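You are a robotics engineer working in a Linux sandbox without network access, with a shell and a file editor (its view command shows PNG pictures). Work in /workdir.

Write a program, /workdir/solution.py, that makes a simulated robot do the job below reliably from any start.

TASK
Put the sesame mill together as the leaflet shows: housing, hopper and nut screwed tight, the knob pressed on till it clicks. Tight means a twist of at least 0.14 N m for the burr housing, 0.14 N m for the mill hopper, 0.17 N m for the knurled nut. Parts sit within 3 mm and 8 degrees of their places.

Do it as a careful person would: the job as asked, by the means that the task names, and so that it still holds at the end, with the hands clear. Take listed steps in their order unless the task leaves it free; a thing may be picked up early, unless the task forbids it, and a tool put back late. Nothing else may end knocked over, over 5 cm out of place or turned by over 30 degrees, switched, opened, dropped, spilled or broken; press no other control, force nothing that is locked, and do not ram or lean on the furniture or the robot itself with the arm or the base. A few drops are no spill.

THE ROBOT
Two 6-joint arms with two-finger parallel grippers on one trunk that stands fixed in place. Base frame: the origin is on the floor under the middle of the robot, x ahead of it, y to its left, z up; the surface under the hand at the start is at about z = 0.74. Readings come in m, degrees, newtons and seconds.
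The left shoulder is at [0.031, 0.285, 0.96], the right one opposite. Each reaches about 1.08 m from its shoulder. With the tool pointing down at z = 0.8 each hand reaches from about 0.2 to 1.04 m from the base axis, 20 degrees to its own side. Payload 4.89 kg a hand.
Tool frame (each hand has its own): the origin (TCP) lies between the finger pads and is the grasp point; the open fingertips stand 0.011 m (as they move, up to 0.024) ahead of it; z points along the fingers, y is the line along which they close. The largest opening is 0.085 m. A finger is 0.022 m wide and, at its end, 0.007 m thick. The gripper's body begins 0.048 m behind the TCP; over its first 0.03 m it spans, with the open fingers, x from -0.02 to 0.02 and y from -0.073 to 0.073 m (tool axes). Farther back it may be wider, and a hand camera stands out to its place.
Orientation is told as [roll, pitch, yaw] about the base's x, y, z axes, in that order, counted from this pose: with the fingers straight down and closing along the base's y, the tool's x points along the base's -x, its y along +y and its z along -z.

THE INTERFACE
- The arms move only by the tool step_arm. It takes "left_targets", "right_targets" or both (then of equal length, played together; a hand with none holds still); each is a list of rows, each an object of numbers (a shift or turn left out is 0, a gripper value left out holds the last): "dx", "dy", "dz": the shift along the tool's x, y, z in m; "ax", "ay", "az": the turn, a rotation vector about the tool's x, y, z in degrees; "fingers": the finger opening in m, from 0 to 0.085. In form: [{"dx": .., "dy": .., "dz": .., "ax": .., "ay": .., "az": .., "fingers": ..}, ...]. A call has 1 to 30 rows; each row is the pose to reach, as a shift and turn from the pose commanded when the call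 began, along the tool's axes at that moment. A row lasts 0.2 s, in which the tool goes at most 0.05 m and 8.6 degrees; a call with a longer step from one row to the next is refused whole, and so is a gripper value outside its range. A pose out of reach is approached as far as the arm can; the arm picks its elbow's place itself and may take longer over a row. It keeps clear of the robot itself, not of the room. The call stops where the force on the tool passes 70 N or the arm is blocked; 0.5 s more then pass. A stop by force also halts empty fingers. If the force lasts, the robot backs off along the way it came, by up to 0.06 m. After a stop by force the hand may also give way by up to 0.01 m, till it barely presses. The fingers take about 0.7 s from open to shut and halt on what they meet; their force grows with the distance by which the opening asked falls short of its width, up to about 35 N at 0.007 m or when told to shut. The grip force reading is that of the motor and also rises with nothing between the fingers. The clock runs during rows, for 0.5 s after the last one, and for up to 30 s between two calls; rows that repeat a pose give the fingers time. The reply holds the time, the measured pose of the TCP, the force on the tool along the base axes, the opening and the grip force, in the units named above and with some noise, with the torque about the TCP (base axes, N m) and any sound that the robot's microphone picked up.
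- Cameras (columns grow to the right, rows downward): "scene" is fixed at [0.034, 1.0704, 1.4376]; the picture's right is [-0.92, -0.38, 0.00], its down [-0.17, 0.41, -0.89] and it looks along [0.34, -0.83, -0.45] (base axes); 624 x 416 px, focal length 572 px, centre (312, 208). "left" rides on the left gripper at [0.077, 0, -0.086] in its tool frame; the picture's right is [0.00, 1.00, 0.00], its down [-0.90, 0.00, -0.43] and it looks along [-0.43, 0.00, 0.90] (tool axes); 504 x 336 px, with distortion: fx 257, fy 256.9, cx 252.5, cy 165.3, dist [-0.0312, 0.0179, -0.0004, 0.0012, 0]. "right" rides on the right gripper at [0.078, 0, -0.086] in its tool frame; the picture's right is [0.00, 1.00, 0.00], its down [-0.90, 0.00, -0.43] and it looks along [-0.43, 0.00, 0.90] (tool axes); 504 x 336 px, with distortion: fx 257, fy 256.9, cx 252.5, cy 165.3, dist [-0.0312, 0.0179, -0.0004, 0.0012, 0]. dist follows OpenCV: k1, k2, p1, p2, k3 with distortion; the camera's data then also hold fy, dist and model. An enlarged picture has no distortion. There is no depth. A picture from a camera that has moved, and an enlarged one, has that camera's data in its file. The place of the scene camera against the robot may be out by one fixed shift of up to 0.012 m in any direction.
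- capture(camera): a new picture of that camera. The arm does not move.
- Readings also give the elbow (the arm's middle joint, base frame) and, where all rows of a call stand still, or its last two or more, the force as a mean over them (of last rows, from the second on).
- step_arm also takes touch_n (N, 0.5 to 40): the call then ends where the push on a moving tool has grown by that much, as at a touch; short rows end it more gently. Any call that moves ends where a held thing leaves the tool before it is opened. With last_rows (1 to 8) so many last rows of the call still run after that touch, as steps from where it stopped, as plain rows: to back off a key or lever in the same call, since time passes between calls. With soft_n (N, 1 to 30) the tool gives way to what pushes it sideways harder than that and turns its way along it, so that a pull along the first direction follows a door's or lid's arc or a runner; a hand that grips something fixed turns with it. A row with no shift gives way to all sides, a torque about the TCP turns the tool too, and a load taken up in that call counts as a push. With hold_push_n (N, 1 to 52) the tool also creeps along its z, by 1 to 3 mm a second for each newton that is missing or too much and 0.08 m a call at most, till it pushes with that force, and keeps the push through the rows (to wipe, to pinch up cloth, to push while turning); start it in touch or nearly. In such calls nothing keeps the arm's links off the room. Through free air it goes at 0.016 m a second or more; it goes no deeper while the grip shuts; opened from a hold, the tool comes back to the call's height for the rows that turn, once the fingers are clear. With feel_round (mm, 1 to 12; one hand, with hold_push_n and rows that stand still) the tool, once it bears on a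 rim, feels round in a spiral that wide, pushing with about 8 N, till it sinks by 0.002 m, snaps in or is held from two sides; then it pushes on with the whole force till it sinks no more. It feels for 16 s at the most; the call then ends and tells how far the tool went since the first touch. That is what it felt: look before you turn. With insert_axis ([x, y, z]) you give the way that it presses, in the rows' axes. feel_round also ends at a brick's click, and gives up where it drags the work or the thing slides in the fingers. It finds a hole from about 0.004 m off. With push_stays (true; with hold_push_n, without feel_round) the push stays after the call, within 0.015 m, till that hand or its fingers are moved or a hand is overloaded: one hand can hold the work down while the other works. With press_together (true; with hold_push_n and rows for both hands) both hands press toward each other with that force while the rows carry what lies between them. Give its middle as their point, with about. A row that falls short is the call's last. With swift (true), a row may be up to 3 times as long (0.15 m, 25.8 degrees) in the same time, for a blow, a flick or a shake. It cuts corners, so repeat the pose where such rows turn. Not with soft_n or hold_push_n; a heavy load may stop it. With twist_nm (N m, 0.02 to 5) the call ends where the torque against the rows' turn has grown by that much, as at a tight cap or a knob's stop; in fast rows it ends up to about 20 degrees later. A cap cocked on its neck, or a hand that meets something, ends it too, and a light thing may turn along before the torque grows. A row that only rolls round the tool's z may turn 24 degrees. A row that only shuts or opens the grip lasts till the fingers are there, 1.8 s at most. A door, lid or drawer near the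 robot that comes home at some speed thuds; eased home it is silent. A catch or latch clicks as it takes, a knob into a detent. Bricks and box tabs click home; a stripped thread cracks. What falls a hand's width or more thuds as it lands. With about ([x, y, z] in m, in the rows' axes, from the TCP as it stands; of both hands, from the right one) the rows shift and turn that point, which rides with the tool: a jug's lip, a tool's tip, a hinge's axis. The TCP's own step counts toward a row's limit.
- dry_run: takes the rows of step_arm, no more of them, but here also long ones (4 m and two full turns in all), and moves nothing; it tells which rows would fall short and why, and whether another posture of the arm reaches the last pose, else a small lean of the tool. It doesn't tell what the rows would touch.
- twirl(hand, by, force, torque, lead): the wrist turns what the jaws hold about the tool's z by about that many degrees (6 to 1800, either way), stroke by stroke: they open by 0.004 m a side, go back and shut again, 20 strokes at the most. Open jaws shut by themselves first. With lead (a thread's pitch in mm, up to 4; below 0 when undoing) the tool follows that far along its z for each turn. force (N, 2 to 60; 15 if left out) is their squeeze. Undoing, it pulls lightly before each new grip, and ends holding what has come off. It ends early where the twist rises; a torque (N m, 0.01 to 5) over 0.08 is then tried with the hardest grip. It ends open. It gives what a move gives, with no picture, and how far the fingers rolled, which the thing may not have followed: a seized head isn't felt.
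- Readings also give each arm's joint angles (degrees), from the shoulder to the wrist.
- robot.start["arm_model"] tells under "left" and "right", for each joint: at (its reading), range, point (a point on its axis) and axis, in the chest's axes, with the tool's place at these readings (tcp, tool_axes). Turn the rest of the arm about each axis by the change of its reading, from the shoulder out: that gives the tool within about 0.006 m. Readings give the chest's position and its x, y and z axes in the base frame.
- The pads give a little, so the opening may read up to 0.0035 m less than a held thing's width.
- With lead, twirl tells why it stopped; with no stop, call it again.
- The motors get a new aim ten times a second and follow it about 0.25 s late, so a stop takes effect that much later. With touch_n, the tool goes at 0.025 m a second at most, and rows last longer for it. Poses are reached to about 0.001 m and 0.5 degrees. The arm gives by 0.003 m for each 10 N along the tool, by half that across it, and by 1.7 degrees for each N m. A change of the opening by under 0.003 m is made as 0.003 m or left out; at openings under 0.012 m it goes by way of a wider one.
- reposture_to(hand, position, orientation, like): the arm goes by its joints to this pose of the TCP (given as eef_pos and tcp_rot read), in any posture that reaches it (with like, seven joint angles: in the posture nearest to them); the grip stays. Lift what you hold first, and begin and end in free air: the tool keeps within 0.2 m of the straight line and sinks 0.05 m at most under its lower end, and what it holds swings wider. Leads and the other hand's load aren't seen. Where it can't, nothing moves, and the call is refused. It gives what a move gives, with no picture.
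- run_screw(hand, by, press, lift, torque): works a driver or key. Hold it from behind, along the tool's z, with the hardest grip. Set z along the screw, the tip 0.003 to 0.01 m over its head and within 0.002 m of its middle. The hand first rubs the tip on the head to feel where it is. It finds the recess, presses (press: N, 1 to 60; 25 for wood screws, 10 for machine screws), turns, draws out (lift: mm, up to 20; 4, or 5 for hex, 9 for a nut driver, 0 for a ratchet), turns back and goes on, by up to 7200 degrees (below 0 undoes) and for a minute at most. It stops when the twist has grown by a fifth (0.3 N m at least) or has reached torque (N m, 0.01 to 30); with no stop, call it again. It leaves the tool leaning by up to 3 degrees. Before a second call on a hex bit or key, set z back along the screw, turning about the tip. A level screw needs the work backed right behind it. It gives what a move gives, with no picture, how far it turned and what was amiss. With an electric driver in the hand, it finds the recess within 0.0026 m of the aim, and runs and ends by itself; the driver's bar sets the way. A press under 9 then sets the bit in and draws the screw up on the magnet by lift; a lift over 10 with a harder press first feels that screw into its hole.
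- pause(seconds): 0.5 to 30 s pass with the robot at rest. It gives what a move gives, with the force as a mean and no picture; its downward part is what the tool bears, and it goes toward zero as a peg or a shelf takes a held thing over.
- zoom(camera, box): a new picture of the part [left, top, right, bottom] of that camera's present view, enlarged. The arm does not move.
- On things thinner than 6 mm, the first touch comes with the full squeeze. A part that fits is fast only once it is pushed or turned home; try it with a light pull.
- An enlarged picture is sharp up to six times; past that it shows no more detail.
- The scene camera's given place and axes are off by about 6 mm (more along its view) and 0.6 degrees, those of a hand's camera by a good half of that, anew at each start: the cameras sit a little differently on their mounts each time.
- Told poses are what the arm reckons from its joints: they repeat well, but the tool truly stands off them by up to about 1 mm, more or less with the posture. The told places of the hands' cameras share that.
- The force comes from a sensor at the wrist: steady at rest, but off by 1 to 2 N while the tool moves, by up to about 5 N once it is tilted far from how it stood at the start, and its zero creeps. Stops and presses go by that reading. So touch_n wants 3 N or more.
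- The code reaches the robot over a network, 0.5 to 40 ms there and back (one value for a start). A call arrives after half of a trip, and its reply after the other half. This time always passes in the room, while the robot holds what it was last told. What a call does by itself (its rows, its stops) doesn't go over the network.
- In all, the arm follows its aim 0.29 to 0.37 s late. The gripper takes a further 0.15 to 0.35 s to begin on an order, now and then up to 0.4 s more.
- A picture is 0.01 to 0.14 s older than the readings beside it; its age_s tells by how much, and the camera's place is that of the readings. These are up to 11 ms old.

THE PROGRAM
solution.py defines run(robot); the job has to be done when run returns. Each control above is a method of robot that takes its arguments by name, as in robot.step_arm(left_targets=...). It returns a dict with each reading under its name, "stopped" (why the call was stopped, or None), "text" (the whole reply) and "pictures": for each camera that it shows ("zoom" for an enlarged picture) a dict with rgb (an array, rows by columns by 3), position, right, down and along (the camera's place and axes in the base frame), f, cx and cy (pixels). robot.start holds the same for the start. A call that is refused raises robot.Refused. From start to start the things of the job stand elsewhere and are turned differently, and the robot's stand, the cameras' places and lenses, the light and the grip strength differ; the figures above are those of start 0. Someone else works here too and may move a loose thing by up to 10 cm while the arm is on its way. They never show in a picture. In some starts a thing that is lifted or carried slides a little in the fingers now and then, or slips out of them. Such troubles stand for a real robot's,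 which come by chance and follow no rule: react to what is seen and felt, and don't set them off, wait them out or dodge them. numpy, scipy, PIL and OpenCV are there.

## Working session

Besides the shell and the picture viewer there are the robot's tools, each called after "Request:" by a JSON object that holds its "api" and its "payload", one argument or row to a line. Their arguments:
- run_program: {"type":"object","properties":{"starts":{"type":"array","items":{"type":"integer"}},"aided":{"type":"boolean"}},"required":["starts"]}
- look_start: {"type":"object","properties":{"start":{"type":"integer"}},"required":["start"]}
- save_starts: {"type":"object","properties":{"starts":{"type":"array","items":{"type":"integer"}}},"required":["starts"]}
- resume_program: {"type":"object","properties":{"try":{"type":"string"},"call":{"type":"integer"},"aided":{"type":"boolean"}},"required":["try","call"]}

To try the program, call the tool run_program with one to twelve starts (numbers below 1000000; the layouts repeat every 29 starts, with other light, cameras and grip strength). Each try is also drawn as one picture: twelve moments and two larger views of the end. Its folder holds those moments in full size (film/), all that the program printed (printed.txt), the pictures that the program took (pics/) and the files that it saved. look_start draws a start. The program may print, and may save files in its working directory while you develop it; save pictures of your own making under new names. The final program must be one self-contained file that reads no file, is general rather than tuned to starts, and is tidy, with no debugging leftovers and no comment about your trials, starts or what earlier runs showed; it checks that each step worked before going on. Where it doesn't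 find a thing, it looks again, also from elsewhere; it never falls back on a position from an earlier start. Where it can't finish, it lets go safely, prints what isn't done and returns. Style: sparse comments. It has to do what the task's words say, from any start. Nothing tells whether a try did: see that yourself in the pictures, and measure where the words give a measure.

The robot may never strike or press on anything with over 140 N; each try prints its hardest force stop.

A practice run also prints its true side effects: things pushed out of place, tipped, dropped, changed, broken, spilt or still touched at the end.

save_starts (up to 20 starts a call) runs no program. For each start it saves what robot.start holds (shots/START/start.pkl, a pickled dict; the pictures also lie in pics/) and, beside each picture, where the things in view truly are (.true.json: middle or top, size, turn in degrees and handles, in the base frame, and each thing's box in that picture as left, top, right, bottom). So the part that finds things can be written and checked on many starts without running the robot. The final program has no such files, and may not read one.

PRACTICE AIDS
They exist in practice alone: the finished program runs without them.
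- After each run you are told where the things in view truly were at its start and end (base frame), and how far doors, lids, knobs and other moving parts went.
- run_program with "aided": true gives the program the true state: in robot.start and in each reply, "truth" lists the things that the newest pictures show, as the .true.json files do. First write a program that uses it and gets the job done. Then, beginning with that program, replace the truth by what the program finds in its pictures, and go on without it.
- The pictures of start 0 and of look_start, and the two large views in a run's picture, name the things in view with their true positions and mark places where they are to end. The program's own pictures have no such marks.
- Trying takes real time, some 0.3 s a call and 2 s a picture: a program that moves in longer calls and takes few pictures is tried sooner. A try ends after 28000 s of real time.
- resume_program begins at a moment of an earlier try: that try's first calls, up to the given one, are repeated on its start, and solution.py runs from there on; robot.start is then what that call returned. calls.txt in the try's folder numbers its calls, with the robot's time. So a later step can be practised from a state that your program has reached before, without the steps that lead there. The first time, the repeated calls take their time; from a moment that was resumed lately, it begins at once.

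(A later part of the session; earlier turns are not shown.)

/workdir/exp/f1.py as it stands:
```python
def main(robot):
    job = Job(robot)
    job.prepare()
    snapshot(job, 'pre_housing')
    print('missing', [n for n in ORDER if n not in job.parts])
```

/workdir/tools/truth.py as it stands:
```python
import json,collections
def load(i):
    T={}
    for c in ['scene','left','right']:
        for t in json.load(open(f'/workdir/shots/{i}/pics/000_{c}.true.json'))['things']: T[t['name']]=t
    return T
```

```bash
cd /workdir && cat tools/build.py; python tools/build.py --final --out /tmp/final.py && wc /tmp/final.py && awk 'length>140' /tmp/final.py | wc -l; awk 'length>120' /tmp/final.py | wc -l; python -m pyflakes /tmp/final.py 2>&1 | head; python tools/build.py --exp exp/f1.py --out /tmp/geo_sol.py && (SOL=/tmp/geo_sol.py timeout 560 python tools/geo.py 2>&1 | tail -32)
```

```text
import sys, pickle, zlib, base64, re, argparse
a=argparse.ArgumentParser(); a.add_argument('--exp'); a.add_argument('--state'); a.add_argument('--final',action='store_true'); a.add_argument('--out',default='/workdir/solution.py')
a=a.parse_args()
import os
parts=[p for p in ['kin','shapes','vision','hand','survey','scene','search','job'] if os.path.exists(f'/workdir/src/{p}.py')]
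s=''.join(open(f'/workdir/src/{p}.py').read() for p in parts)
enc=lambda o: repr(base64.b64encode(zlib.compress(pickle.dumps(o))).decode())
if a.final:
    s=''.join(l for l in s.splitlines(True) if not l.rstrip().endswith('# DEV'))
else:
    s=s.replace('def run(robot):','def main(robot):')
    s+=open('/workdir/src/dev.py').read()
    exec(open('/workdir/tools/truth.py').read())
    st=pickle.load(open('/workdir/shots/0/start.pkl','rb'))
    pics={h:dict(st['pictures'][h],rgb=st['pictures'][h]['rgb']*0) for h in('left','right')}
    s+='\nMODEL = '+enc({'arm_model':st['arm_model'],'pictures':pics,'chest position':st['chest position']})+'\n'
    if a.exp:
        s+='TRUTH = pickle.loads(zlib.decompress(base64.b64decode(%s)))\n'%enc([load(i) for i in range(29)])
    s+='STATE = '+(enc(pickle.load(open(a.state,'rb'))) if a.state else 'None')+'\n'
    if a.exp: s+='\n\n'+open(a.exp).read()
open(a.out,'w').write(s)
compile(s,'solution.py','exec')
 1659 10726 85469 /tmp/final.py
20
82
python3.13: No module named pyflakes
0 ok rows 1670 calls 267 slack 4.0 ('lid', 'right', '(227.5 -208.5 829.2 t0.0>2 y-0.0)', 'travel', 'locate') leaflet 42 ('sleeve',) [] [] 14s
1 ok rows 1609 calls 256 slack 16.0 ('knob', 'right', '(419.0 -509.0 772.7 t0.0>58 y-0.0)', 'take', 'fetch') leaflet 58 ('crank',) [] [] 13s
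2 ok rows 1596 calls 255 slack 10.0 ('housing', 'left', '(387.0 360.0 773.3 t0.0>0 y4.0)', 'take', 'fetch') leaflet 10 ('sleeve',) [] [] 13s
3 ok rows 1568 calls 255 slack 15.0 ('hopper', 'right', '(420.0 -388.0 794.3 t0.0>85 y-6.0)', 'take', 'fetch') leaflet 50 ('crank',) [] [] 12s
4 ok rows 1560 calls 256 slack 16.0 ('housing', 'left', '(410.0 284.0 770.3 t0.0>-85 y1.0)', 'take', 'fetch') leaflet 183 ('knob',) [] [] 11s
5 ok rows 1605 calls 266 slack 6.0 ('knob', 'right', '(383.2 -201.8 800.5 t25.0>-175 y5.0)', 'travel', 'take') leaflet 30 ('knob',) ['knob5.0'] [] 11s
6 ok rows 1583 calls 256 slack 12.0 ('ring', 'left', '(312.0 187.0 789.2 t0.0>0 y6.0)', 'take', 'fetch') leaflet 50 ('knob',) [] [] 12s
7 ok rows 1599 calls 255 slack 15.0 ('sleeve', 'left', '(415.0 344.0 797.6 t0.0>0 y-5.0)', 'take', 'fetch') leaflet 38 ('knob',) [] [] 11s
8 ok rows 1754 calls 277 slack 6.0 ('prep', 'left', '(891.5 66.0 864.6 t0.0>-68 y45.0)', 'travel', 'locate') leaflet 44 ('ring',) [] [] 11s
9 ok rows 1692 calls 266 slack 19.0 ('sleeve', 'left', '(446.0 473.0 797.6 t0.0>-90 y-6.0)', 'take', 'fetch') leaflet 51 ('knob',) [] [] 13s
10 ok rows 1617 calls 257 slack 19.0 ('nut', 'right', '(700.0 37.0 902.4 t0.0>-2 y-178.6)', 'regrip', 'screw_nut') leaflet 197 ('sleeve',) [] [] 11s
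11 ok rows 1605 calls 255 slack 8.0 ('lid', 'right', '(381.0 -420.0 774.3 t0.0>-178 y-0.0)', 'take', 'fetch') leaflet 63 ('sleeve',) [] [] 12s
12 ok rows 1780 calls 288 slack 2.0 ('lid', 'right', '(280.5 -445.8 831.6 t15.0>-90 y90.0)', 'travel', 'locate') leaflet 46 ('hopper',) ['lid9.9'] [] 21s
13 ok rows 1593 calls 257 slack 16.0 ('knob', 'right', '(725.7 140.1 945.9 t0.0>-107 y-0.0)', 'travel', 'sight') leaflet 45 ('ring',) [] [] 13s
14 ok rows 1558 calls 254 slack 20.0 ('hopper', 'right', '(450.0 -451.0 795.3 t0.0>0 y4.0)', 'take', 'fetch') leaflet 52 ('sleeve',) [] [] 12s
15 ok rows 1627 calls 268 slack 7.0 ('hopper', 'right', '(269.4 -247.8 851.9 t0.0>0 y0.0)', 'travel', 'locate') leaflet 34 ('housing',) [] [] 13s
16 ok rows 1695 calls 267 slack 5.0 ('ring', 'left', '(352.0 453.0 789.2 t0.0>0 y4.0)', 'take', 'fetch') leaflet 46 ('hopper',) ['ring4.5'] [] 16s
17 ok rows 1656 calls 268 slack 3.0 ('sleeve', 'left', '(282.8 279.4 828.6 t0.0>0 y-0.0)', 'travel', 'locate') leaflet 51 ('housing',) [] [] 13s
18 ok rows 1663 calls 257 slack 16.0 ('knob', 'right', '(682.1 -202.5 819.7 t50.0>-150 y-150.0)', 'travel', 'set_down') leaflet 22 ('ring',) [] [] 9s
19 ok rows 1598 calls 266 slack 6.0 ('housing', 'left', '(336.0 278.0 777.3 t0.0>0 y6.0)', 'take', 'fetch') leaflet 82 ('shaft',) ['housing10.7'] [] 11s
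20 ok rows 1595 calls 256 slack 21.0 ('lid', 'right', '(458.0 -495.0 774.3 t0.0>-180 y0.0)', 'take', 'fetch') leaflet 290 ('sleeve',) [] [] 9s
21 ok rows 1756 calls 290 slack 3.0 ('hopper', 'right', '(269.2 -307.1 854.9 t0.0>0 y0.0)', 'travel', 'locate') leaflet 39 ('knob',) ['knob9.9'] [] 14s
22 ok rows 1617 calls 255 slack 16.0 ('knob', 'right', '(431.0 -406.0 781.7 t0.0>-117 y-0.0)', 'take', 'fetch') leaflet 47 ('housing',) [] [] 10s
23 ok rows 1638 calls 256 slack 9.0 ('knob', 'right', '(445.4 -111.2 837.9 t58.0>-120 y-120.0)', 'travel', 'locate') leaflet 60 ('housing',) [] [] 9s
24 ok rows 1654 calls 266 slack 5.0 ('hopper', 'right', '(317.7 -428.8 852.9 t0.0>0 y0.0)', 'travel', 'locate') leaflet 72 ('housing',) [] [] 12s
25 ok rows 1637 calls 255 slack 15.0 ('lid', 'right', '(416.0 -511.0 775.3 t0.0>0 y-5.0)', 'take', 'fetch') leaflet 85 ('crank',) [] [] 10s
26 ok rows 1699 calls 259 slack 24.0 ('nut', 'right', '(599.0 -98.0 903.8 t0.0>0 y170.0)', 'regrip', 'screw_nut') leaflet 45 ('crank',) [] [] 11s
27 ok rows 1574 calls 256 slack 24.0 ('nut', 'left', '(614.1 159.8 872.0 t52.0>95 y-85.0)', 'screw_nut', '<lambda>') leaflet 159 ('knob',) [] [] 7s
28 ok rows 1554 calls 255 slack 19.0 ('knob', 'right', '(545.2 -356.0 802.4 t25.0>-180 y-0.0)', 'let_go', 'set_down') leaflet 86 ('crank',) [] [] 10s
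```

```bash
cd /workdir && python tools/build.py
```

```text
(no output)
```

Request:
{"api": "run_program", "payload": {
  "starts": [88,90,93,94,97,98,101,107]
}}

```text
start 88: the program ran to its end; ended at 880 s after 512 calls; force stops 0; side effects: none; picture: runs/043_start88/film.png
truly, at the start (base frame, m): mill cup middle [0.512, 0.022, 0.763], turned 26.0 degrees; mill shaft middle [0.614, 0.235, 0.803], turned -86.0 degrees; cone burr middle [0.489, 0.288, 0.762], turned -39.0 degrees; ring burr middle [0.626, 0.377, 0.761], turned 49.0 degrees; spacer sleeve middle [0.527, 0.416, 0.771], turned -42.0 degrees; hopper lid middle [0.436, -0.094, 0.748], turned -85.0 degrees; mill crank middle [0.61, -0.296, 0.768], turned -98.0 degrees; burr housing middle [0.386, 0.091, 0.755], turned 168.0 degrees; mill hopper middle [0.498, -0.179, 0.772], turned 28.0 degrees; knurled nut middle [0.487, -0.324, 0.757], turned -40.0 degrees; crank knob middle [0.419, -0.509, 0.752], turned -101.0 degrees; burr board middle [0.518, 0.309, 0.752], turned -86.0 degrees; crank board middle [0.516, -0.322, 0.749], turned -98.0 degrees; mill leaflet middle [0.812, -0.05, 0.873], turned -94.0 degrees
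truly, at the end (base frame, m): mill cup middle [0.513, 0.023, 0.763], turned 26.0 degrees; mill shaft middle [0.513, 0.024, 0.833], turned -111.0 degrees; ring burr middle [0.514, 0.023, 0.804], turned 96.0 degrees; spacer sleeve middle [0.513, 0.023, 0.841], turned -62.0 degrees; hopper lid middle [0.513, 0.023, 0.852], turned -82.0 degrees; mill crank middle [0.513, 0.056, 0.872], turned 89.0 degrees; burr housing middle [0.513, 0.023, 0.793], turned 96.0 degrees; mill hopper middle [0.513, 0.023, 0.825], turned -40.0 degrees; knurled nut middle [0.513, 0.025, 0.884], turned 136.0 degrees; crank knob middle [0.514, 0.091, 0.881], turned -167.0 degrees; napkin middle [0.612, -0.744, 0.763], its own corners [[0.62, -0.76, 0.74], [0.703, -0.728, 0.741], [0.552, -0.725, 0.793], [0.517, -0.701, 0.741]], 15% lying open; crank board middle [0.516, -0.322, 0.749], turned -98.0 degrees; burr board middle [0.518, 0.309, 0.752], turned -86.0 degrees
[165] held shaft (570.5 21.5 824.2 t0.6>9 y-31.5) SLID match 0.50 (0.0 0.0 -95.5 t0.3>-6 y-30.8) -> (-0.1 0.1 -98.4 t0.6>-3 y-31.8) kept 0.41
The mill is put together.
end t=880 calls=512

start 90: the program ran to its end; ended at 860 s after 485 calls; force stops 0; side effects: none; picture: runs/043_start90/film.png
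truly, at the start (base frame, m): mill cup middle [0.6, -0.069, 0.763], turned 24.0 degrees; mill shaft middle [0.66, 0.195, 0.803], turned -79.0 degrees; cone burr middle [0.556, 0.286, 0.762], turned -158.0 degrees; ring burr middle [0.442, 0.19, 0.761], turned -79.0 degrees; spacer sleeve middle [0.509, 0.376, 0.771], turned 177.0 degrees; hopper lid middle [0.514, -0.248, 0.757], turned -148.0 degrees; mill crank middle [0.673, -0.32, 0.768], turned -88.0 degrees; burr housing middle [0.619, 0.112, 0.76], turned -65.0 degrees; mill hopper middle [0.42, -0.388, 0.77], turned -21.0 degrees; knurled nut middle [0.577, -0.391, 0.757], turned 48.0 degrees; crank knob middle [0.514, -0.427, 0.761], turned 128.0 degrees; crank board middle [0.584, -0.361, 0.749], turned -88.0 degrees; burr board middle [0.556, 0.255, 0.752], turned -79.0 degrees
truly, at the end (base frame, m): mill cup middle [0.6, -0.071, 0.763], turned 24.0 degrees; mill shaft middle [0.599, -0.07, 0.833], turned -108.0 degrees; cone burr middle [0.599, -0.07, 0.806], turned -168.0 degrees; ring burr middle [0.6, -0.071, 0.804], turned -129.0 degrees; spacer sleeve middle [0.599, -0.07, 0.841], turned 159.0 degrees; hopper lid middle [0.599, -0.07, 0.852], turned -146.0 degrees; mill crank middle [0.598, -0.037, 0.872], turned 92.0 degrees; burr housing middle [0.6, -0.071, 0.793], turned -130.0 degrees; mill hopper middle [0.6, -0.071, 0.825], turned -90.0 degrees; knurled nut middle [0.599, -0.068, 0.884], turned -129.0 degrees; crank knob middle [0.597, -0.002, 0.881], turned 66.0 degrees; crank board middle [0.584, -0.361, 0.749], turned -88.0 degrees
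The mill is put together.
end t=860 calls=485

start 93: the program ran to its end; ended at 1058 s after 606 calls; force stops 0; side effects: none; picture: runs/043_start93/film.png
truly, at the start (base frame, m): mill cup middle [0.469, -0.079, 0.763], turned 168.0 degrees; mill shaft middle [0.527, 0.126, 0.803], turned -89.0 degrees; cone burr middle [0.484, 0.21, 0.762], turned -25.0 degrees; ring burr middle [0.312, 0.187, 0.761], turned 21.0 degrees; spacer sleeve middle [0.578, 0.368, 0.762], turned -18.0 degrees; hopper lid middle [0.566, -0.19, 0.748], turned -72.0 degrees; mill crank middle [0.554, -0.332, 0.768], turned -86.0 degrees; burr housing middle [0.449, 0.095, 0.764], turned 20.0 degrees; mill hopper middle [0.336, -0.175, 0.765], turned 60.0 degrees; knurled nut middle [0.423, -0.378, 0.757], turned 3.0 degrees; crank knob middle [0.582, -0.113, 0.752], turned -126.0 degrees; burr board middle [0.435, 0.204, 0.752], turned -89.0 degrees; mill leaflet middle [0.777, -0.02, 0.873], turned -80.0 degrees; crank board middle [0.467, -0.377, 0.749], turned -86.0 degrees
truly, at the end (base frame, m): mill cup middle [0.469, -0.081, 0.763], turned 168.0 degrees; mill shaft middle [0.469, -0.08, 0.833], turned -120.0 degrees; cone burr middle [0.468, -0.081, 0.806], turned -55.0 degrees; ring burr middle [0.469, -0.081, 0.804], turned -56.0 degrees; spacer sleeve middle [0.469, -0.08, 0.841], turned -36.0 degrees; hopper lid middle [0.469, -0.08, 0.852], turned -62.0 degrees; mill crank middle [0.468, -0.047, 0.872], turned 91.0 degrees; burr housing middle [0.469, -0.081, 0.793], turned -54.0 degrees; mill hopper middle [0.469, -0.081, 0.825], turned -9.0 degrees; knurled nut middle [0.469, -0.078, 0.884], turned 173.0 degrees; crank knob middle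 [0.467, -0.012, 0.881], turned -125.0 degrees; crank board middle [0.467, -0.377, 0.749], turned -86.0 degrees; napkin middle [0.562, -0.794, 0.763], its own corners [[0.57, -0.81, 0.74], [0.653, -0.778, 0.741], [0.503, -0.775, 0.793], [0.468, -0.75, 0.741]], 15% lying open
Again: the ring does not go into its place.
[242] held ring (313.1 187.8 770.6 t1.5>167 y-159.4) SLID match 0.41 (-0.1 0.2 -39.5 t1.8>169 y-164.7) -> (1.5 0.0 -39.5 t3.5>166 y-166.2) kept 0.25
Again: the ring does not go into its place.
The mill is put together.
end t=1058 calls=606

start 94: the program ran to its end; ended at 995 s after 571 calls; force stops 0; side effects: none; picture: runs/043_start94/film.png
truly, at the start (base frame, m): mill cup middle [0.512, -0.062, 0.763], turned -20.0 degrees; mill shaft middle [0.627, 0.174, 0.803], turned -87.0 degrees; cone burr middle [0.555, 0.289, 0.762], turned -12.0 degrees; ring burr middle [0.527, 0.354, 0.761], turned 65.0 degrees; spacer sleeve middle [0.415, 0.344, 0.771], turned 70.0 degrees; hopper lid middle [0.454, -0.451, 0.757], turned -98.0 degrees; mill crank middle [0.598, -0.328, 0.768], turned -94.0 degrees; burr housing middle [0.408, 0.132, 0.764], turned 146.0 degrees; mill hopper middle [0.62, 0.042, 0.765], turned -101.0 degrees; knurled nut middle [0.53, -0.306, 0.757], turned -88.0 degrees; crank knob middle [0.501, -0.19, 0.752], turned -75.0 degrees; burr board middle [0.534, 0.249, 0.752], turned -87.0 degrees; crank board middle [0.505, -0.361, 0.749], turned -94.0 degrees; mill leaflet middle [0.809, -0.106, 0.873], turned -87.0 degrees
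truly, at the end (base frame, m): mill cup middle [0.512, -0.063, 0.763], turned -23.0 degrees; mill shaft middle [0.512, -0.062, 0.833], turned -119.0 degrees; cone burr middle [0.512, -0.063, 0.806], turned -56.0 degrees; ring burr middle [0.512, -0.063, 0.804], turned 76.0 degrees; spacer sleeve middle [0.513, -0.062, 0.841], turned 48.0 degrees; hopper lid middle [0.512, -0.063, 0.852], turned -93.0 degrees; mill crank middle [0.514, -0.03, 0.872], turned 86.0 degrees; burr housing middle [0.512, -0.063, 0.793], turned 77.0 degrees; mill hopper middle [0.512, -0.063, 0.825], turned -173.0 degrees; knurled nut middle [0.512, -0.061, 0.884], turned 84.0 degrees; crank knob middle [0.517, 0.005, 0.881], turned -73.0 degrees; crank board middle [0.505, -0.361, 0.749], turned -94.0 degrees; napkin middle [0.612, -0.794, 0.763], its own corners [[0.62, -0.81, 0.74], [0.703, -0.778, 0.741], [0.553, -0.775, 0.793], [0.518, -0.75, 0.741]], 15% lying open
Again: the ring does not go into its place.
The mill is put together.
end t=995 calls=571

start 97: the program ran to its end; ended at 1392 s after 804 calls; force stops 0; side effects: none; picture: runs/043_start97/film.png
truly, at the start (base frame, m): mill cup middle [0.7, 0.037, 0.763], turned -118.0 degrees; mill shaft middle [0.724, 0.199, 0.803], turned -92.0 degrees; cone burr middle [0.596, 0.34, 0.762], turned -109.0 degrees; ring burr middle [0.505, 0.449, 0.752], turned 139.0 degrees; spacer sleeve middle [0.761, 0.33, 0.771], turned 4.0 degrees; hopper lid middle [0.509, -0.395, 0.757], turned 102.0 degrees; mill crank middle [0.682, -0.215, 0.768], turned -83.0 degrees; burr housing middle [0.477, 0.201, 0.761], turned -20.0 degrees; mill hopper middle [0.583, -0.051, 0.765], turned -118.0 degrees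; knurled nut middle [0.602, -0.258, 0.757], turned 27.0 degrees; crank knob middle [0.756, -0.294, 0.752], turned 170.0 degrees; burr board middle [0.637, 0.282, 0.752], turned -92.0 degrees; crank board middle [0.597, -0.264, 0.749], turned -83.0 degrees
truly, at the end (base frame, m): mill cup middle [0.732, -0.072, 0.78], turned -167.0 degrees; mill shaft middle [0.74, -0.375, 0.762], turned -77.0 degrees; cone burr middle [0.717, -0.385, 0.755], turned -77.0 degrees; ring burr middle [0.746, -0.11, 0.774], turned -17.0 degrees; spacer sleeve middle [0.748, -0.372, 0.764], turned -46.0 degrees; hopper lid middle [0.76, -0.366, 0.768], turned 103.0 degrees; mill crank middle [0.765, -0.33, 0.762], turned 109.0 degrees; burr housing middle [0.742, -0.1, 0.776], turned 169.0 degrees; mill hopper middle [0.753, -0.13, 0.772], turned -156.0 degrees; knurled nut middle [0.785, -0.354, 0.775], turned -105.0 degrees; crank knob middle [0.774, -0.303, 0.756], turned -150.0 degrees
Again: the ring is not where it was.
Again: the knob does not go into its place.
[551] held knob (785.2 -297.1 765.0 t0.5>51 y0.9) SLID match 0.37 (-0.0 0.2 -36.2 t0.7>147 y-0.5) -> (0.4 0.1 -32.4 t0.7>152 y-0.5) kept 0.17
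Again: the knob does not go into its place.
Again: the mill was not found.
Again: the mill was not found.
Again: the mill was not found.
[714] held knob (773.1 -301.7 761.9 t12.7>-1 y-0.1) SLID match 0.67 (0.2 -0.3 -35.6 t0.1>97 y-0.0) -> (1.3 0.1 -36.8 t0.7>163 y0.1) kept 0.59
Again: the mill was not found.
Again: the mill was not found.
[799] held knob (771.5 -302.2 762.5 t12.4>-5 y-0.3) SLID match 0.69 (0.4 -0.2 -36.2 t0.4>-146 y-0.1) -> (1.7 0.2 -37.2 t1.0>175 y-0.0) kept 0.55
Not finished: the mill was not found. Not done: knob.
end t=1392 calls=804

start 98: the program ran to its end; ended at 1597 s after 900 calls; force stops 0; side effects: none; picture: runs/043_start98/film.png
truly, at the start (base frame, m): mill cup middle [0.607, -0.056, 0.763], turned -117.0 degrees; mill shaft middle [0.608, 0.189, 0.803], turned -87.0 degrees; cone burr middle [0.515, 0.286, 0.762], turned -22.0 degrees; ring burr middle [0.572, 0.061, 0.752], turned 158.0 degrees; spacer sleeve middle [0.64, 0.314, 0.771], turned 151.0 degrees; hopper lid middle [0.381, -0.42, 0.755], turned -15.0 degrees; mill crank middle [0.614, -0.252, 0.768], turned -90.0 degrees; burr housing middle [0.453, 0.471, 0.755], turned 150.0 degrees; mill hopper middle [0.407, -0.099, 0.765], turned 89.0 degrees; knurled nut middle [0.517, -0.32, 0.757], turned -17.0 degrees; crank knob middle [0.551, -0.447, 0.752], turned 127.0 degrees; crank board middle [0.524, -0.29, 0.749], turned -90.0 degrees; burr board middle [0.513, 0.265, 0.752], turned -87.0 degrees; mill leaflet middle [0.811, 0.046, 0.873], turned -85.0 degrees
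truly, at the end (base frame, m): mill cup middle [0.608, -0.058, 0.763], turned -121.0 degrees; ring burr middle [0.608, -0.058, 0.804], turned 78.0 degrees; hopper lid middle [0.608, -0.057, 0.852], turned -16.0 degrees; mill crank middle [0.609, -0.024, 0.872], turned 88.0 degrees; burr housing middle [0.608, -0.058, 0.793], turned 77.0 degrees; mill hopper middle [0.608, -0.058, 0.825], turned 16.0 degrees; knurled nut middle [0.608, -0.055, 0.884], turned 155.0 degrees; crank knob middle [0.611, 0.011, 0.881], turned -81.0 degrees; napkin middle [0.612, -0.744, 0.763], its own corners [[0.62, -0.76, 0.74], [0.703, -0.728, 0.741], [0.553, -0.725, 0.793], [0.518, -0.7, 0.741]], 15% lying open; crank board middle [0.524, -0.29, 0.749], turned -90.0 degrees; burr board middle [0.513, 0.265, 0.752], turned -87.0 degrees
[109] STOP 0.0439 0.0851 stopped in row 3 (left hand): the held thing left the tool; the commanded pose is now the measured one
Again: the housing slipped out.
Again: the shaft does not go into its place.
Again: the shaft is not where it was.
[279] held shaft (656.2 24.0 824.0 t47.3>-121 y-157.7) SLID match 0.48 (41.5 0.1 -56.5 t53.9>180 y137.9) -> (36.9 -0.6 -61.2 t47.2>180 y142.1) kept 0.
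Again: the shaft does not go into its place.
[396] held shaft (660.6 33.7 828.8 t63.3>-120 y-172.3) SLID match 0.52 (45.6 0.6 -52.8 t57.9>-179 y133.1) -> (48.5 -0.3 -50.6 t63.2>-180 y128.0) kept 
[725] STOP 0.0396 0.0 stopped in row 12 (right hand): the held thing left the tool; the commanded pose is now the measured one
Again: the knob slipped out.
[782] held knob (659.7 9.3 917.5 t0.5>-23 y89.8) SLID match 0.78 (0.4 0.1 -35.7 t0.4>56 y89.8) -> (0.4 0.1 -29.9 t0.3>31 y89.8) kept 0.10
Again: the knob does not go into its place.
Again: the knob does not go into its place.
The mill is put together.
end t=1597 calls=900

start 101: the program ran to its end; ended at 832 s after 470 calls; force stops 0; side effects: none; picture: runs/043_start101/film.png
truly, at the start (base frame, m): mill cup middle [0.612, -0.031, 0.763], turned 94.0 degrees; mill shaft middle [0.588, 0.112, 0.803], turned -100.0 degrees; cone burr middle [0.51, 0.225, 0.762], turned -135.0 degrees; ring burr middle [0.714, 0.362, 0.752], turned 114.0 degrees; spacer sleeve middle [0.712, 0.248, 0.762], turned -61.0 degrees; hopper lid middle [0.558, -0.153, 0.754], turned 63.0 degrees; mill crank middle [0.615, -0.254, 0.768], turned -86.0 degrees; burr housing middle [0.452, 0.078, 0.762], turned 85.0 degrees; mill hopper middle [0.45, -0.451, 0.771], turned -176.0 degrees; knurled nut middle [0.561, -0.321, 0.757], turned -120.0 degrees; crank knob middle [0.495, -0.524, 0.752], turned -130.0 degrees; burr board middle [0.514, 0.207, 0.752], turned -100.0 degrees; crank board middle [0.527, -0.298, 0.749], turned -86.0 degrees; mill leaflet middle [0.834, -0.084, 0.873], turned -93.0 degrees
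truly, at the end (base frame, m): mill cup middle [0.609, -0.031, 0.763], turned 89.0 degrees; mill shaft middle [0.609, -0.03, 0.833], turned -116.0 degrees; ring burr middle [0.609, -0.031, 0.804], turned -164.0 degrees; spacer sleeve middle [0.609, -0.03, 0.841], turned -86.0 degrees; hopper lid middle [0.609, -0.03, 0.852], turned 60.0 degrees; mill crank middle [0.61, 0.002, 0.872], turned 88.0 degrees; burr housing middle [0.609, -0.031, 0.793], turned 15.0 degrees; mill hopper middle [0.609, -0.031, 0.825], turned 109.0 degrees; knurled nut middle [0.609, -0.029, 0.884], turned 54.0 degrees; crank knob middle [0.611, 0.037, 0.881], turned 30.0 degrees; crank board middle [0.527, -0.298, 0.749], turned -86.0 degrees; napkin middle [0.612, -0.794, 0.763], its own corners [[0.62, -0.81, 0.74], [0.703, -0.778, 0.741], [0.553, -0.775, 0.793], [0.518, -0.75, 0.741]], 15% lying open
The mill is put together.
end t=832 calls=470

start 107: the program ran to its end; ended at 845 s after 497 calls; force stops 0; side effects: none; picture: runs/043_start107/film.png
truly, at the start (base frame, m): mill cup middle [0.628, -0.015, 0.763], turned -130.0 degrees; mill shaft middle [0.642, 0.154, 0.803], turned -100.0 degrees; cone burr middle [0.609, 0.197, 0.762], turned -26.0 degrees; ring burr middle [0.589, 0.313, 0.761], turned 131.0 degrees; spacer sleeve middle [0.645, 0.36, 0.771], turned -25.0 degrees; hopper lid middle [0.458, -0.495, 0.755], turned 0.0 degrees; mill crank middle [0.663, -0.297, 0.768], turned -85.0 degrees; burr housing middle [0.5, 0.122, 0.763], turned 135.0 degrees; mill hopper middle [0.639, -0.133, 0.765], turned -31.0 degrees; knurled nut middle [0.516, -0.302, 0.757], turned 169.0 degrees; crank knob middle [0.572, -0.546, 0.752], turned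 -143.0 degrees; crank board middle [0.577, -0.343, 0.749], turned -85.0 degrees; burr board middle [0.566, 0.248, 0.752], turned -100.0 degrees; mill leaflet middle [0.864, -0.066, 0.873], turned -88.0 degrees
truly, at the end (base frame, m): mill cup middle [0.63, -0.015, 0.763], turned -131.0 degrees; mill shaft middle [0.63, -0.014, 0.833], turned -111.0 degrees; cone burr middle [0.63, -0.015, 0.806], turned -51.0 degrees; ring burr middle [0.63, -0.015, 0.804], turned 65.0 degrees; spacer sleeve middle [0.63, -0.014, 0.841], turned -47.0 degrees; hopper lid middle [0.63, -0.014, 0.852], turned 6.0 degrees; mill crank middle [0.63, 0.019, 0.872], turned 89.0 degrees; burr housing middle [0.63, -0.015, 0.793], turned 63.0 degrees; mill hopper middle [0.63, -0.015, 0.825], turned -102.0 degrees; knurled nut middle [0.629, -0.013, 0.884], turned -9.0 degrees; crank knob middle [0.631, 0.053, 0.881], turned -20.0 degrees; crank board middle [0.577, -0.343, 0.749], turned -85.0 degrees
The mill is put together.
end t=845 calls=497
```

```bash
cd /workdir && cut -c1-200 runs/043_start97/trace.txt | grep -v "stroke" | sed -n 15,125p
```

```text
[102] snapshot pre_housing t=195
[107] locate housing (480.6 200.8 746.7 t12.4>177 y-20.5) match 0.79 0.62 free (480.6 200.8 746.8 t12.4>177 y150.0)
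[114] gripped housing 0.058 merit 18.0 (474.5 200.8 776.1 t12.7>177 y-5.2)
[117] mill cup (699.7 37.0 740.4 t0.0>-102 y0.0) match 0.77
[118] held housing (680.2 91.0 805.7 t0.5>136 y94.6) kept match 0.67 (-0.5 0.3 -30.0 t0.3>-5 y-14.9) -> (-0.7 0.1 -30.1 t0.2>-26 y-15.2) kept 0.67
[122] lowered housing left 4.5 palm -68.8 True [-0.2 -0.2  1.4]
[122] snapshot housing_on t=227
[144] snapshot pre_shaft t=268
[148] locate shaft (724.5 199.8 750.2 t0.0>-174 y28.6) match 0.61 0.53 free (724.6 199.8 750.8 t0.3>176 y-0.0)
[154] gripped shaft 0.0068 merit 18.0 (723.6 200.1 846.4 t0.2>62 y-1.4)
[157] mill housing (699.9 36.9 778.5 t0.0>161 y-81.1) match 0.74
[158] held shaft (758.6 37.6 825.9 t0.8>147 y30.2) kept match 0.39 (1.1 0.1 -96.2 t0.2>-118 y30.0) -> (1.9 -0.1 -97.2 t0.5>158 y30.6) kept 0.34
[162] lowered shaft left -0.6 palm -114.7 True [0.2 0.7 1.1]
[164] snapshot pre_cone t=297
[168] locate cone (596.0 340.1 749.1 t0.0>179 y11.4) match 0.70 0.63 free (596.4 340.2 749.3 t1.3>-162 y0.0)
[175] gripped cone 0.0181 merit 18.0 (595.6 340.4 787.7 t0.1>161 y-18.8)
[178] mill housing (699.9 36.8 778.6 t0.0>-165 y-81.1) match 0.70
[179] shaft tip (699.0 37.1 779.6 t0.0>-91 y30.1) match 0.46
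[180] held cone (757.7 38.2 905.9 t0.1>145 y31.0) kept match 0.65 (0.4 -0.2 -38.6 t0.1>-0 y30.2) -> (0.4 0.2 -38.5 t0.3>-72 y30.6) kept 0.64
[184] lowered cone left 8.4 palm 8.7 False [ 0.9 -0.6 -0.1]
[187] check cone (699.7 36.9 792.6 t0.2>169 y29.6) match 0.52 up -0.9
[187] snapshot pre_ring t=330
[191] locate ring (504.1 449.9 741.3 t0.0>-166 y-40.9) match 0.74 0.00 free (504.2 449.9 741.3 t0.5>-166 y0.1)
Again: the ring is not where it was.
[215] glance ring (551.8 470.9 740.9 t0.3>115 y-120.1) ring 0.68 @0.5510,0.4730,0.7524
[220] locate ring (550.0 471.5 741.3 t0.0>173 y138.4) match 0.77 0.71 free (550.1 471.4 741.2 t0.2>159 y-150.0)
[227] gripped ring 0.0409 merit 18.0 (549.6 471.8 781.3 t0.1>-177 y3.4)
[230] mill housing (700.0 36.7 778.6 t0.0>170 y-81.1) match 0.70
[231] held ring (744.9 1.9 903.7 t0.5>-46 y98.5) kept match 0.60 (0.3 -0.4 -40.0 t0.1>0 y135.0) -> (0.3 0.2 -40.8 t0.1>-56 y135.0) kept 0.54
[234] lowered ring left 7.5 palm 7.0 False [ 0.5  0.  -0.2]
[237] check ring (699.8 36.5 793.0 t0.2>166 y100.0) match 0.63 up 0.2
[237] snapshot pre_sleeve t=415
[241] locate sleeve (760.6 330.7 749.4 t0.0>-169 y0.0) match 0.70 0.68 free (762.1 330.6 749.6 t2.0>179 y0.0)
[248] gripped sleeve 0.0148 merit 18.0 (759.9 330.4 798.6 t0.4>-166 y0.4)
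[251] mill housing (700.0 36.9 778.6 t0.0>-4 y-81.1) match 0.73
[252] shaft tip (699.6 37.2 779.7 t0.0>54 y26.3) match 0.56
[253] held sleeve (758.4 36.8 903.5 t0.1>134 y-0.1) kept match 0.63 (0.4 0.2 -49.2 t0.4>14 y-0.4) -> (0.6 0.1 -49.9 t0.4>28 y-0.4) kept 0.60
[257] lowered sleeve left 0.3 palm -27.5 True [0.  0.1 1.5]
[259] snapshot pre_hopper t=448
[264] locate hopper (583.2 -51.0 741.0 t0.0>169 y-0.2) match 0.68 0.67 free (583.4 -51.1 740.9 t0.3>165 y-0.2)
[271] gripped hopper 0.0576 merit 18.0 (583.2 -51.2 790.0 t0.1>-46 y-0.5)
[275] mill housing (700.1 35.9 778.7 t0.0>-34 y-81.1) match 0.66
[276] held hopper (681.1 90.6 905.7 t0.8>-94 y109.9) kept match 0.56 (0.1 0.1 -49.0 t0.1>136 y0.3) -> (0.2 0.1 -48.9 t0.4>142 y0.3) kept 0.56
[280] lowered hopper left 5.0 palm -9.3 True [-1.5  0.1  0.2]
[280] snapshot hopper_on t=490
[302] snapshot pre_lid t=531
[306] locate lid (508.8 -395.1 749.9 t0.0>176 y-149.8) match 0.81 0.75 free (509.0 -395.1 749.9 t0.9>166 y-149.8)
[313] gripped lid 0.058 merit 18.0 (508.8 -395.0 777.2 t0.1>45 y-0.2)
[316] mill hopper (700.2 35.8 801.1 t0.0>144 y0.0) match 0.76
[317] shaft tip (699.1 36.4 779.6 t0.0>96 y34.4) match 0.43
[318] held lid (759.8 35.1 905.1 t0.2>-147 y-149.9) kept match 0.73 (0.0 -0.0 -27.3 t0.1>-136 y-149.6) -> (-0.0 0.3 -27.2 t0.3>-154 y-149.7) kept 0.73
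[322] lowered lid left 0.3 palm -30.7 True [0.8 1.5 1.5]
[324] snapshot pre_crank t=565
[328] locate crank (677.9 -183.6 760.4 t0.0>-173 y-83.0) match 0.75 0.70 free (678.0 -183.6 760.5 t1.2>-167 y-83.0)
[335] gripped crank 0.0188 merit 14.3 (678.1 -183.9 787.1 t0.2>70 y-83.4)
[339] mill lid (699.9 35.1 844.2 t0.0>-106 y-149.6) match 0.74
[340] shaft tip (700.3 35.8 779.7 t0.0>-107 y33.9) match 0.48
[341] held crank (697.0 92.6 904.9 t0.3>-108 y93.7) kept match 0.66 (-0.4 -0.1 -26.7 t0.2>-27 y0.4) -> (-0.2 0.3 -27.6 t0.3>164 y0.0) kept 0.55
[345] lowered crank left 0.6 palm -50.8 True [0.2 1.8 1.2]
[348] snapshot pre_nut t=607
[352] locate nut (601.6 -258.7 749.9 t0.0>167 y0.1) match 0.75 0.64 free (602.0 -258.8 749.7 t1.7>167 y0.1)
[359] gripped nut 0.0239 merit 18.0 (601.5 -258.1 777.1 t0.5>-169 y-0.2)
[363] mill lid (700.2 36.1 844.2 t0.0>-91 y-149.6) match 0.68
[364] shaft tip (699.8 38.0 779.7 t0.0>37 y36.6) match 0.46
[365] crank crank (700.3 36.9 863.8 t6.2>102 y100.7) match 0.60
[366] held nut (683.8 90.5 905.2 t0.6>-171 y106.0) kept match 0.70 (-0.2 -0.7 -27.2 t0.5>11 y0.3) -> (-0.3 0.3 -27.1 t0.2>121 y0.1) kept 0.69
[370] lowered nut left 6.8 palm -62.1 True [0.5 0.5 0.5]
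[370] snapshot nut_on t=641
[456] twists [0.32 0.2  0.3  0.35 0.13 0.29 0.27 0.31 0.24]
[461] snapshot pre_knob t=815
[466] locate knob (749.2 -281.6 750.7 t81.8>-63 y-53.9) match 0.72 0.83 free (749.2 -281.6 750.7 t81.8>-63 y-53.9)
stand up 13.911858664061992 (760.7 -304.1 777.3 t27.8>-63 y117.0) (785.9 -294.8 740.4 t0.0>-108 y31.3) (766.3 -306.1 769.3 t54.0>-150 y-150.0)
[473] gripped knob 0.0236 merit 18.0 (760.6 -304.2 777.1 t28.1>-63 y116.9)
[477] held knob (785.8 -295.0 761.5 t2.3>15 y31.3) kept match 0.79 (9.9 -0.2 -35.2 t53.7>180 y-177.5) -> (9.8 0.2 -34.7 t55.7>180 y-177.9) kept 0.68
[487] locate knob (783.4 -295.4 740.7 t0.0>69 y-0.0) match 0.77 0.72 free (783.3 -295.6 740.9 t0.8>61 y-0.0)
[494] gripped knob 0.0239 merit 18.0 (784.1 -295.1 776.3 t0.5>158 y-0.2)
[497] mill lid (697.1 36.8 844.2 t0.0>112 y-149.6) match 0.64
[498] crank crank (696.5 38.0 863.7 t4.0>101 y97.2) match 0.42
[499] held knob (744.5 103.0 910.2 t0.4>-30 y-0.1) kept match 0.75 (-1.0 -0.2 -35.6 t0.5>-22 y0.2) -> (-0.6 0.3 -35.0 t0.5>-15 y0.0) kept 0.59
[503] lowered knob left 3.4 palm -53.5 True [-0.2  0.5  1.3]
[506] mill lid (697.3 36.7 844.2 t0.0>108 y-149.6) match 0.65
[507] crank crank (697.2 37.9 863.7 t3.9>101 y97.5) match 0.39
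[508] held knob (746.2 103.8 910.3 t0.8>5 y0.4) kept match 0.77 (-0.6 0.3 -35.0 t0.5>-15 y0.0) -> (-0.6 0.3 -35.0 t0.4>8 y0.1) kept 0.77
[512] lowered knob left 3.3 palm -53.6 True [0.8 1.1 1.4]
[515] held knob (783.8 -296.2 761.0 t0.3>25 y0.5) kept match 0.75 (-0.6 0.3 -35.0 t0.4>8 y0.1) -> (-0.6 0.2 -35.0 t0.4>11 y0.1) kept 0.75
Again: the knob does not go into its place.
[523] locate knob (783.6 -296.5 741.6 t0.0>-166 y0.4) match 0.79 0.76 free (783.8 -296.5 741.6 t0.6>-166 y0.4)
[530] gripped knob 0.0239 merit 18.0 (783.9 -296.0 777.4 t0.3>-44 y0.8)
[533] mill lid (696.9 36.5 844.2 t0.0>104 y-149.6) match 0.64
[534] crank crank (696.9 37.8 863.7 t4.1>101 y96.5) match 0.40
[535] held knob (745.4 104.6 911.2 t0.4>148 y-0.1) kept match 0.78 (-0.1 -0.7 -35.8 t0.3>135 y-0.4) -> (-0.0 0.2 -36.2 t0.7>147 y-0.5) kept 0.75
[539] lowered knob left 4.0 palm -54.6 True [0.3 0.5 1.7]
[542] mill lid (697.0 36.6 844.2 t0.0>114 y-149.6) match 0.64
[543] crank crank (696.9 37.8 863.7 t4.1>98 y95.7) match 0.39
[544] held knob (747.2 103.4 910.5 t0.6>94 y-0.1) kept match 0.77 (-0.0 0.2 -36.2 t0.7>147 y-0.5) -> (-0.0 0.2 -36.2 t0.7>147 y-0.5) kept 0.77
[548] SOUND heard: snap
[548] lowered knob left 3.3 palm -54.5 True [ 0.8 -0.7 -0.4]
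[550] SOUND heard: pop
[551] held knob (785.2 -297.1 765.0 t0.5>51 y0.9) SLID match 0.37 (-0.0 0.2 -36.2 t0.7>147 y-0.5) -> (0.4 0.1 -32.4 t0.7>152 y-0.5) kept 0.17
Again: the knob does not go into its place.
[559] locate knob (765.0 -306.6 747.3 t63.3>18 y30.2) match 0.70 0.52 free (765.0 -306.6 747.3 t63.3>18 y30.2)
stand up 17.63232802818069 (787.4 -299.3 771.0 t28.3>18 y17.9) (777.7 -302.5 740.4 t0.0>-89 y5.6) (767.1 -302.5 772.2 t35.0>180 y0.0)
[566] gripped knob 0.0236 merit 18.0 (787.4 -299.4 770.4 t28.2>17 y17.6)
[569] held knob (777.3 -301.9 759.8 t0.0>81 y5.5) kept match 0.63 (-9.8 -0.1 -31.5 t35.1>1 y6.9) -> (-9.8 0.1 -31.5 t35.1>1 y7.3) kept 0.63
[577] locate knob (774.2 -302.0 742.8 t14.7>-3 y-0.2) match 0.75 0.62 free (774.2 -302.0 742.8 t14.7>-3 y-0.2)
[584] gripped knob 0.0236 merit 18.0 (783.3 -302.9 777.7 t15.1>-3 y-0.2)
[587] mill lid (703.7 45.6 844.1 t0.0>117 y-149.6) match 0.04
[589] find lid (831.7 -50.4 844.1 t0.0>0 y-149.6) match 0.47
[591] mill lid (839.5 -45.2 844.1 t0.0>81 y-149.6) match 0.16
[593] find lid (781.5 -63.2 844.1 t0.0>0 y-149.6) match 0.37
[595] mill lid (791.4 -62.4 844.1 t0.0>18 y-149.6) match 0.08
```

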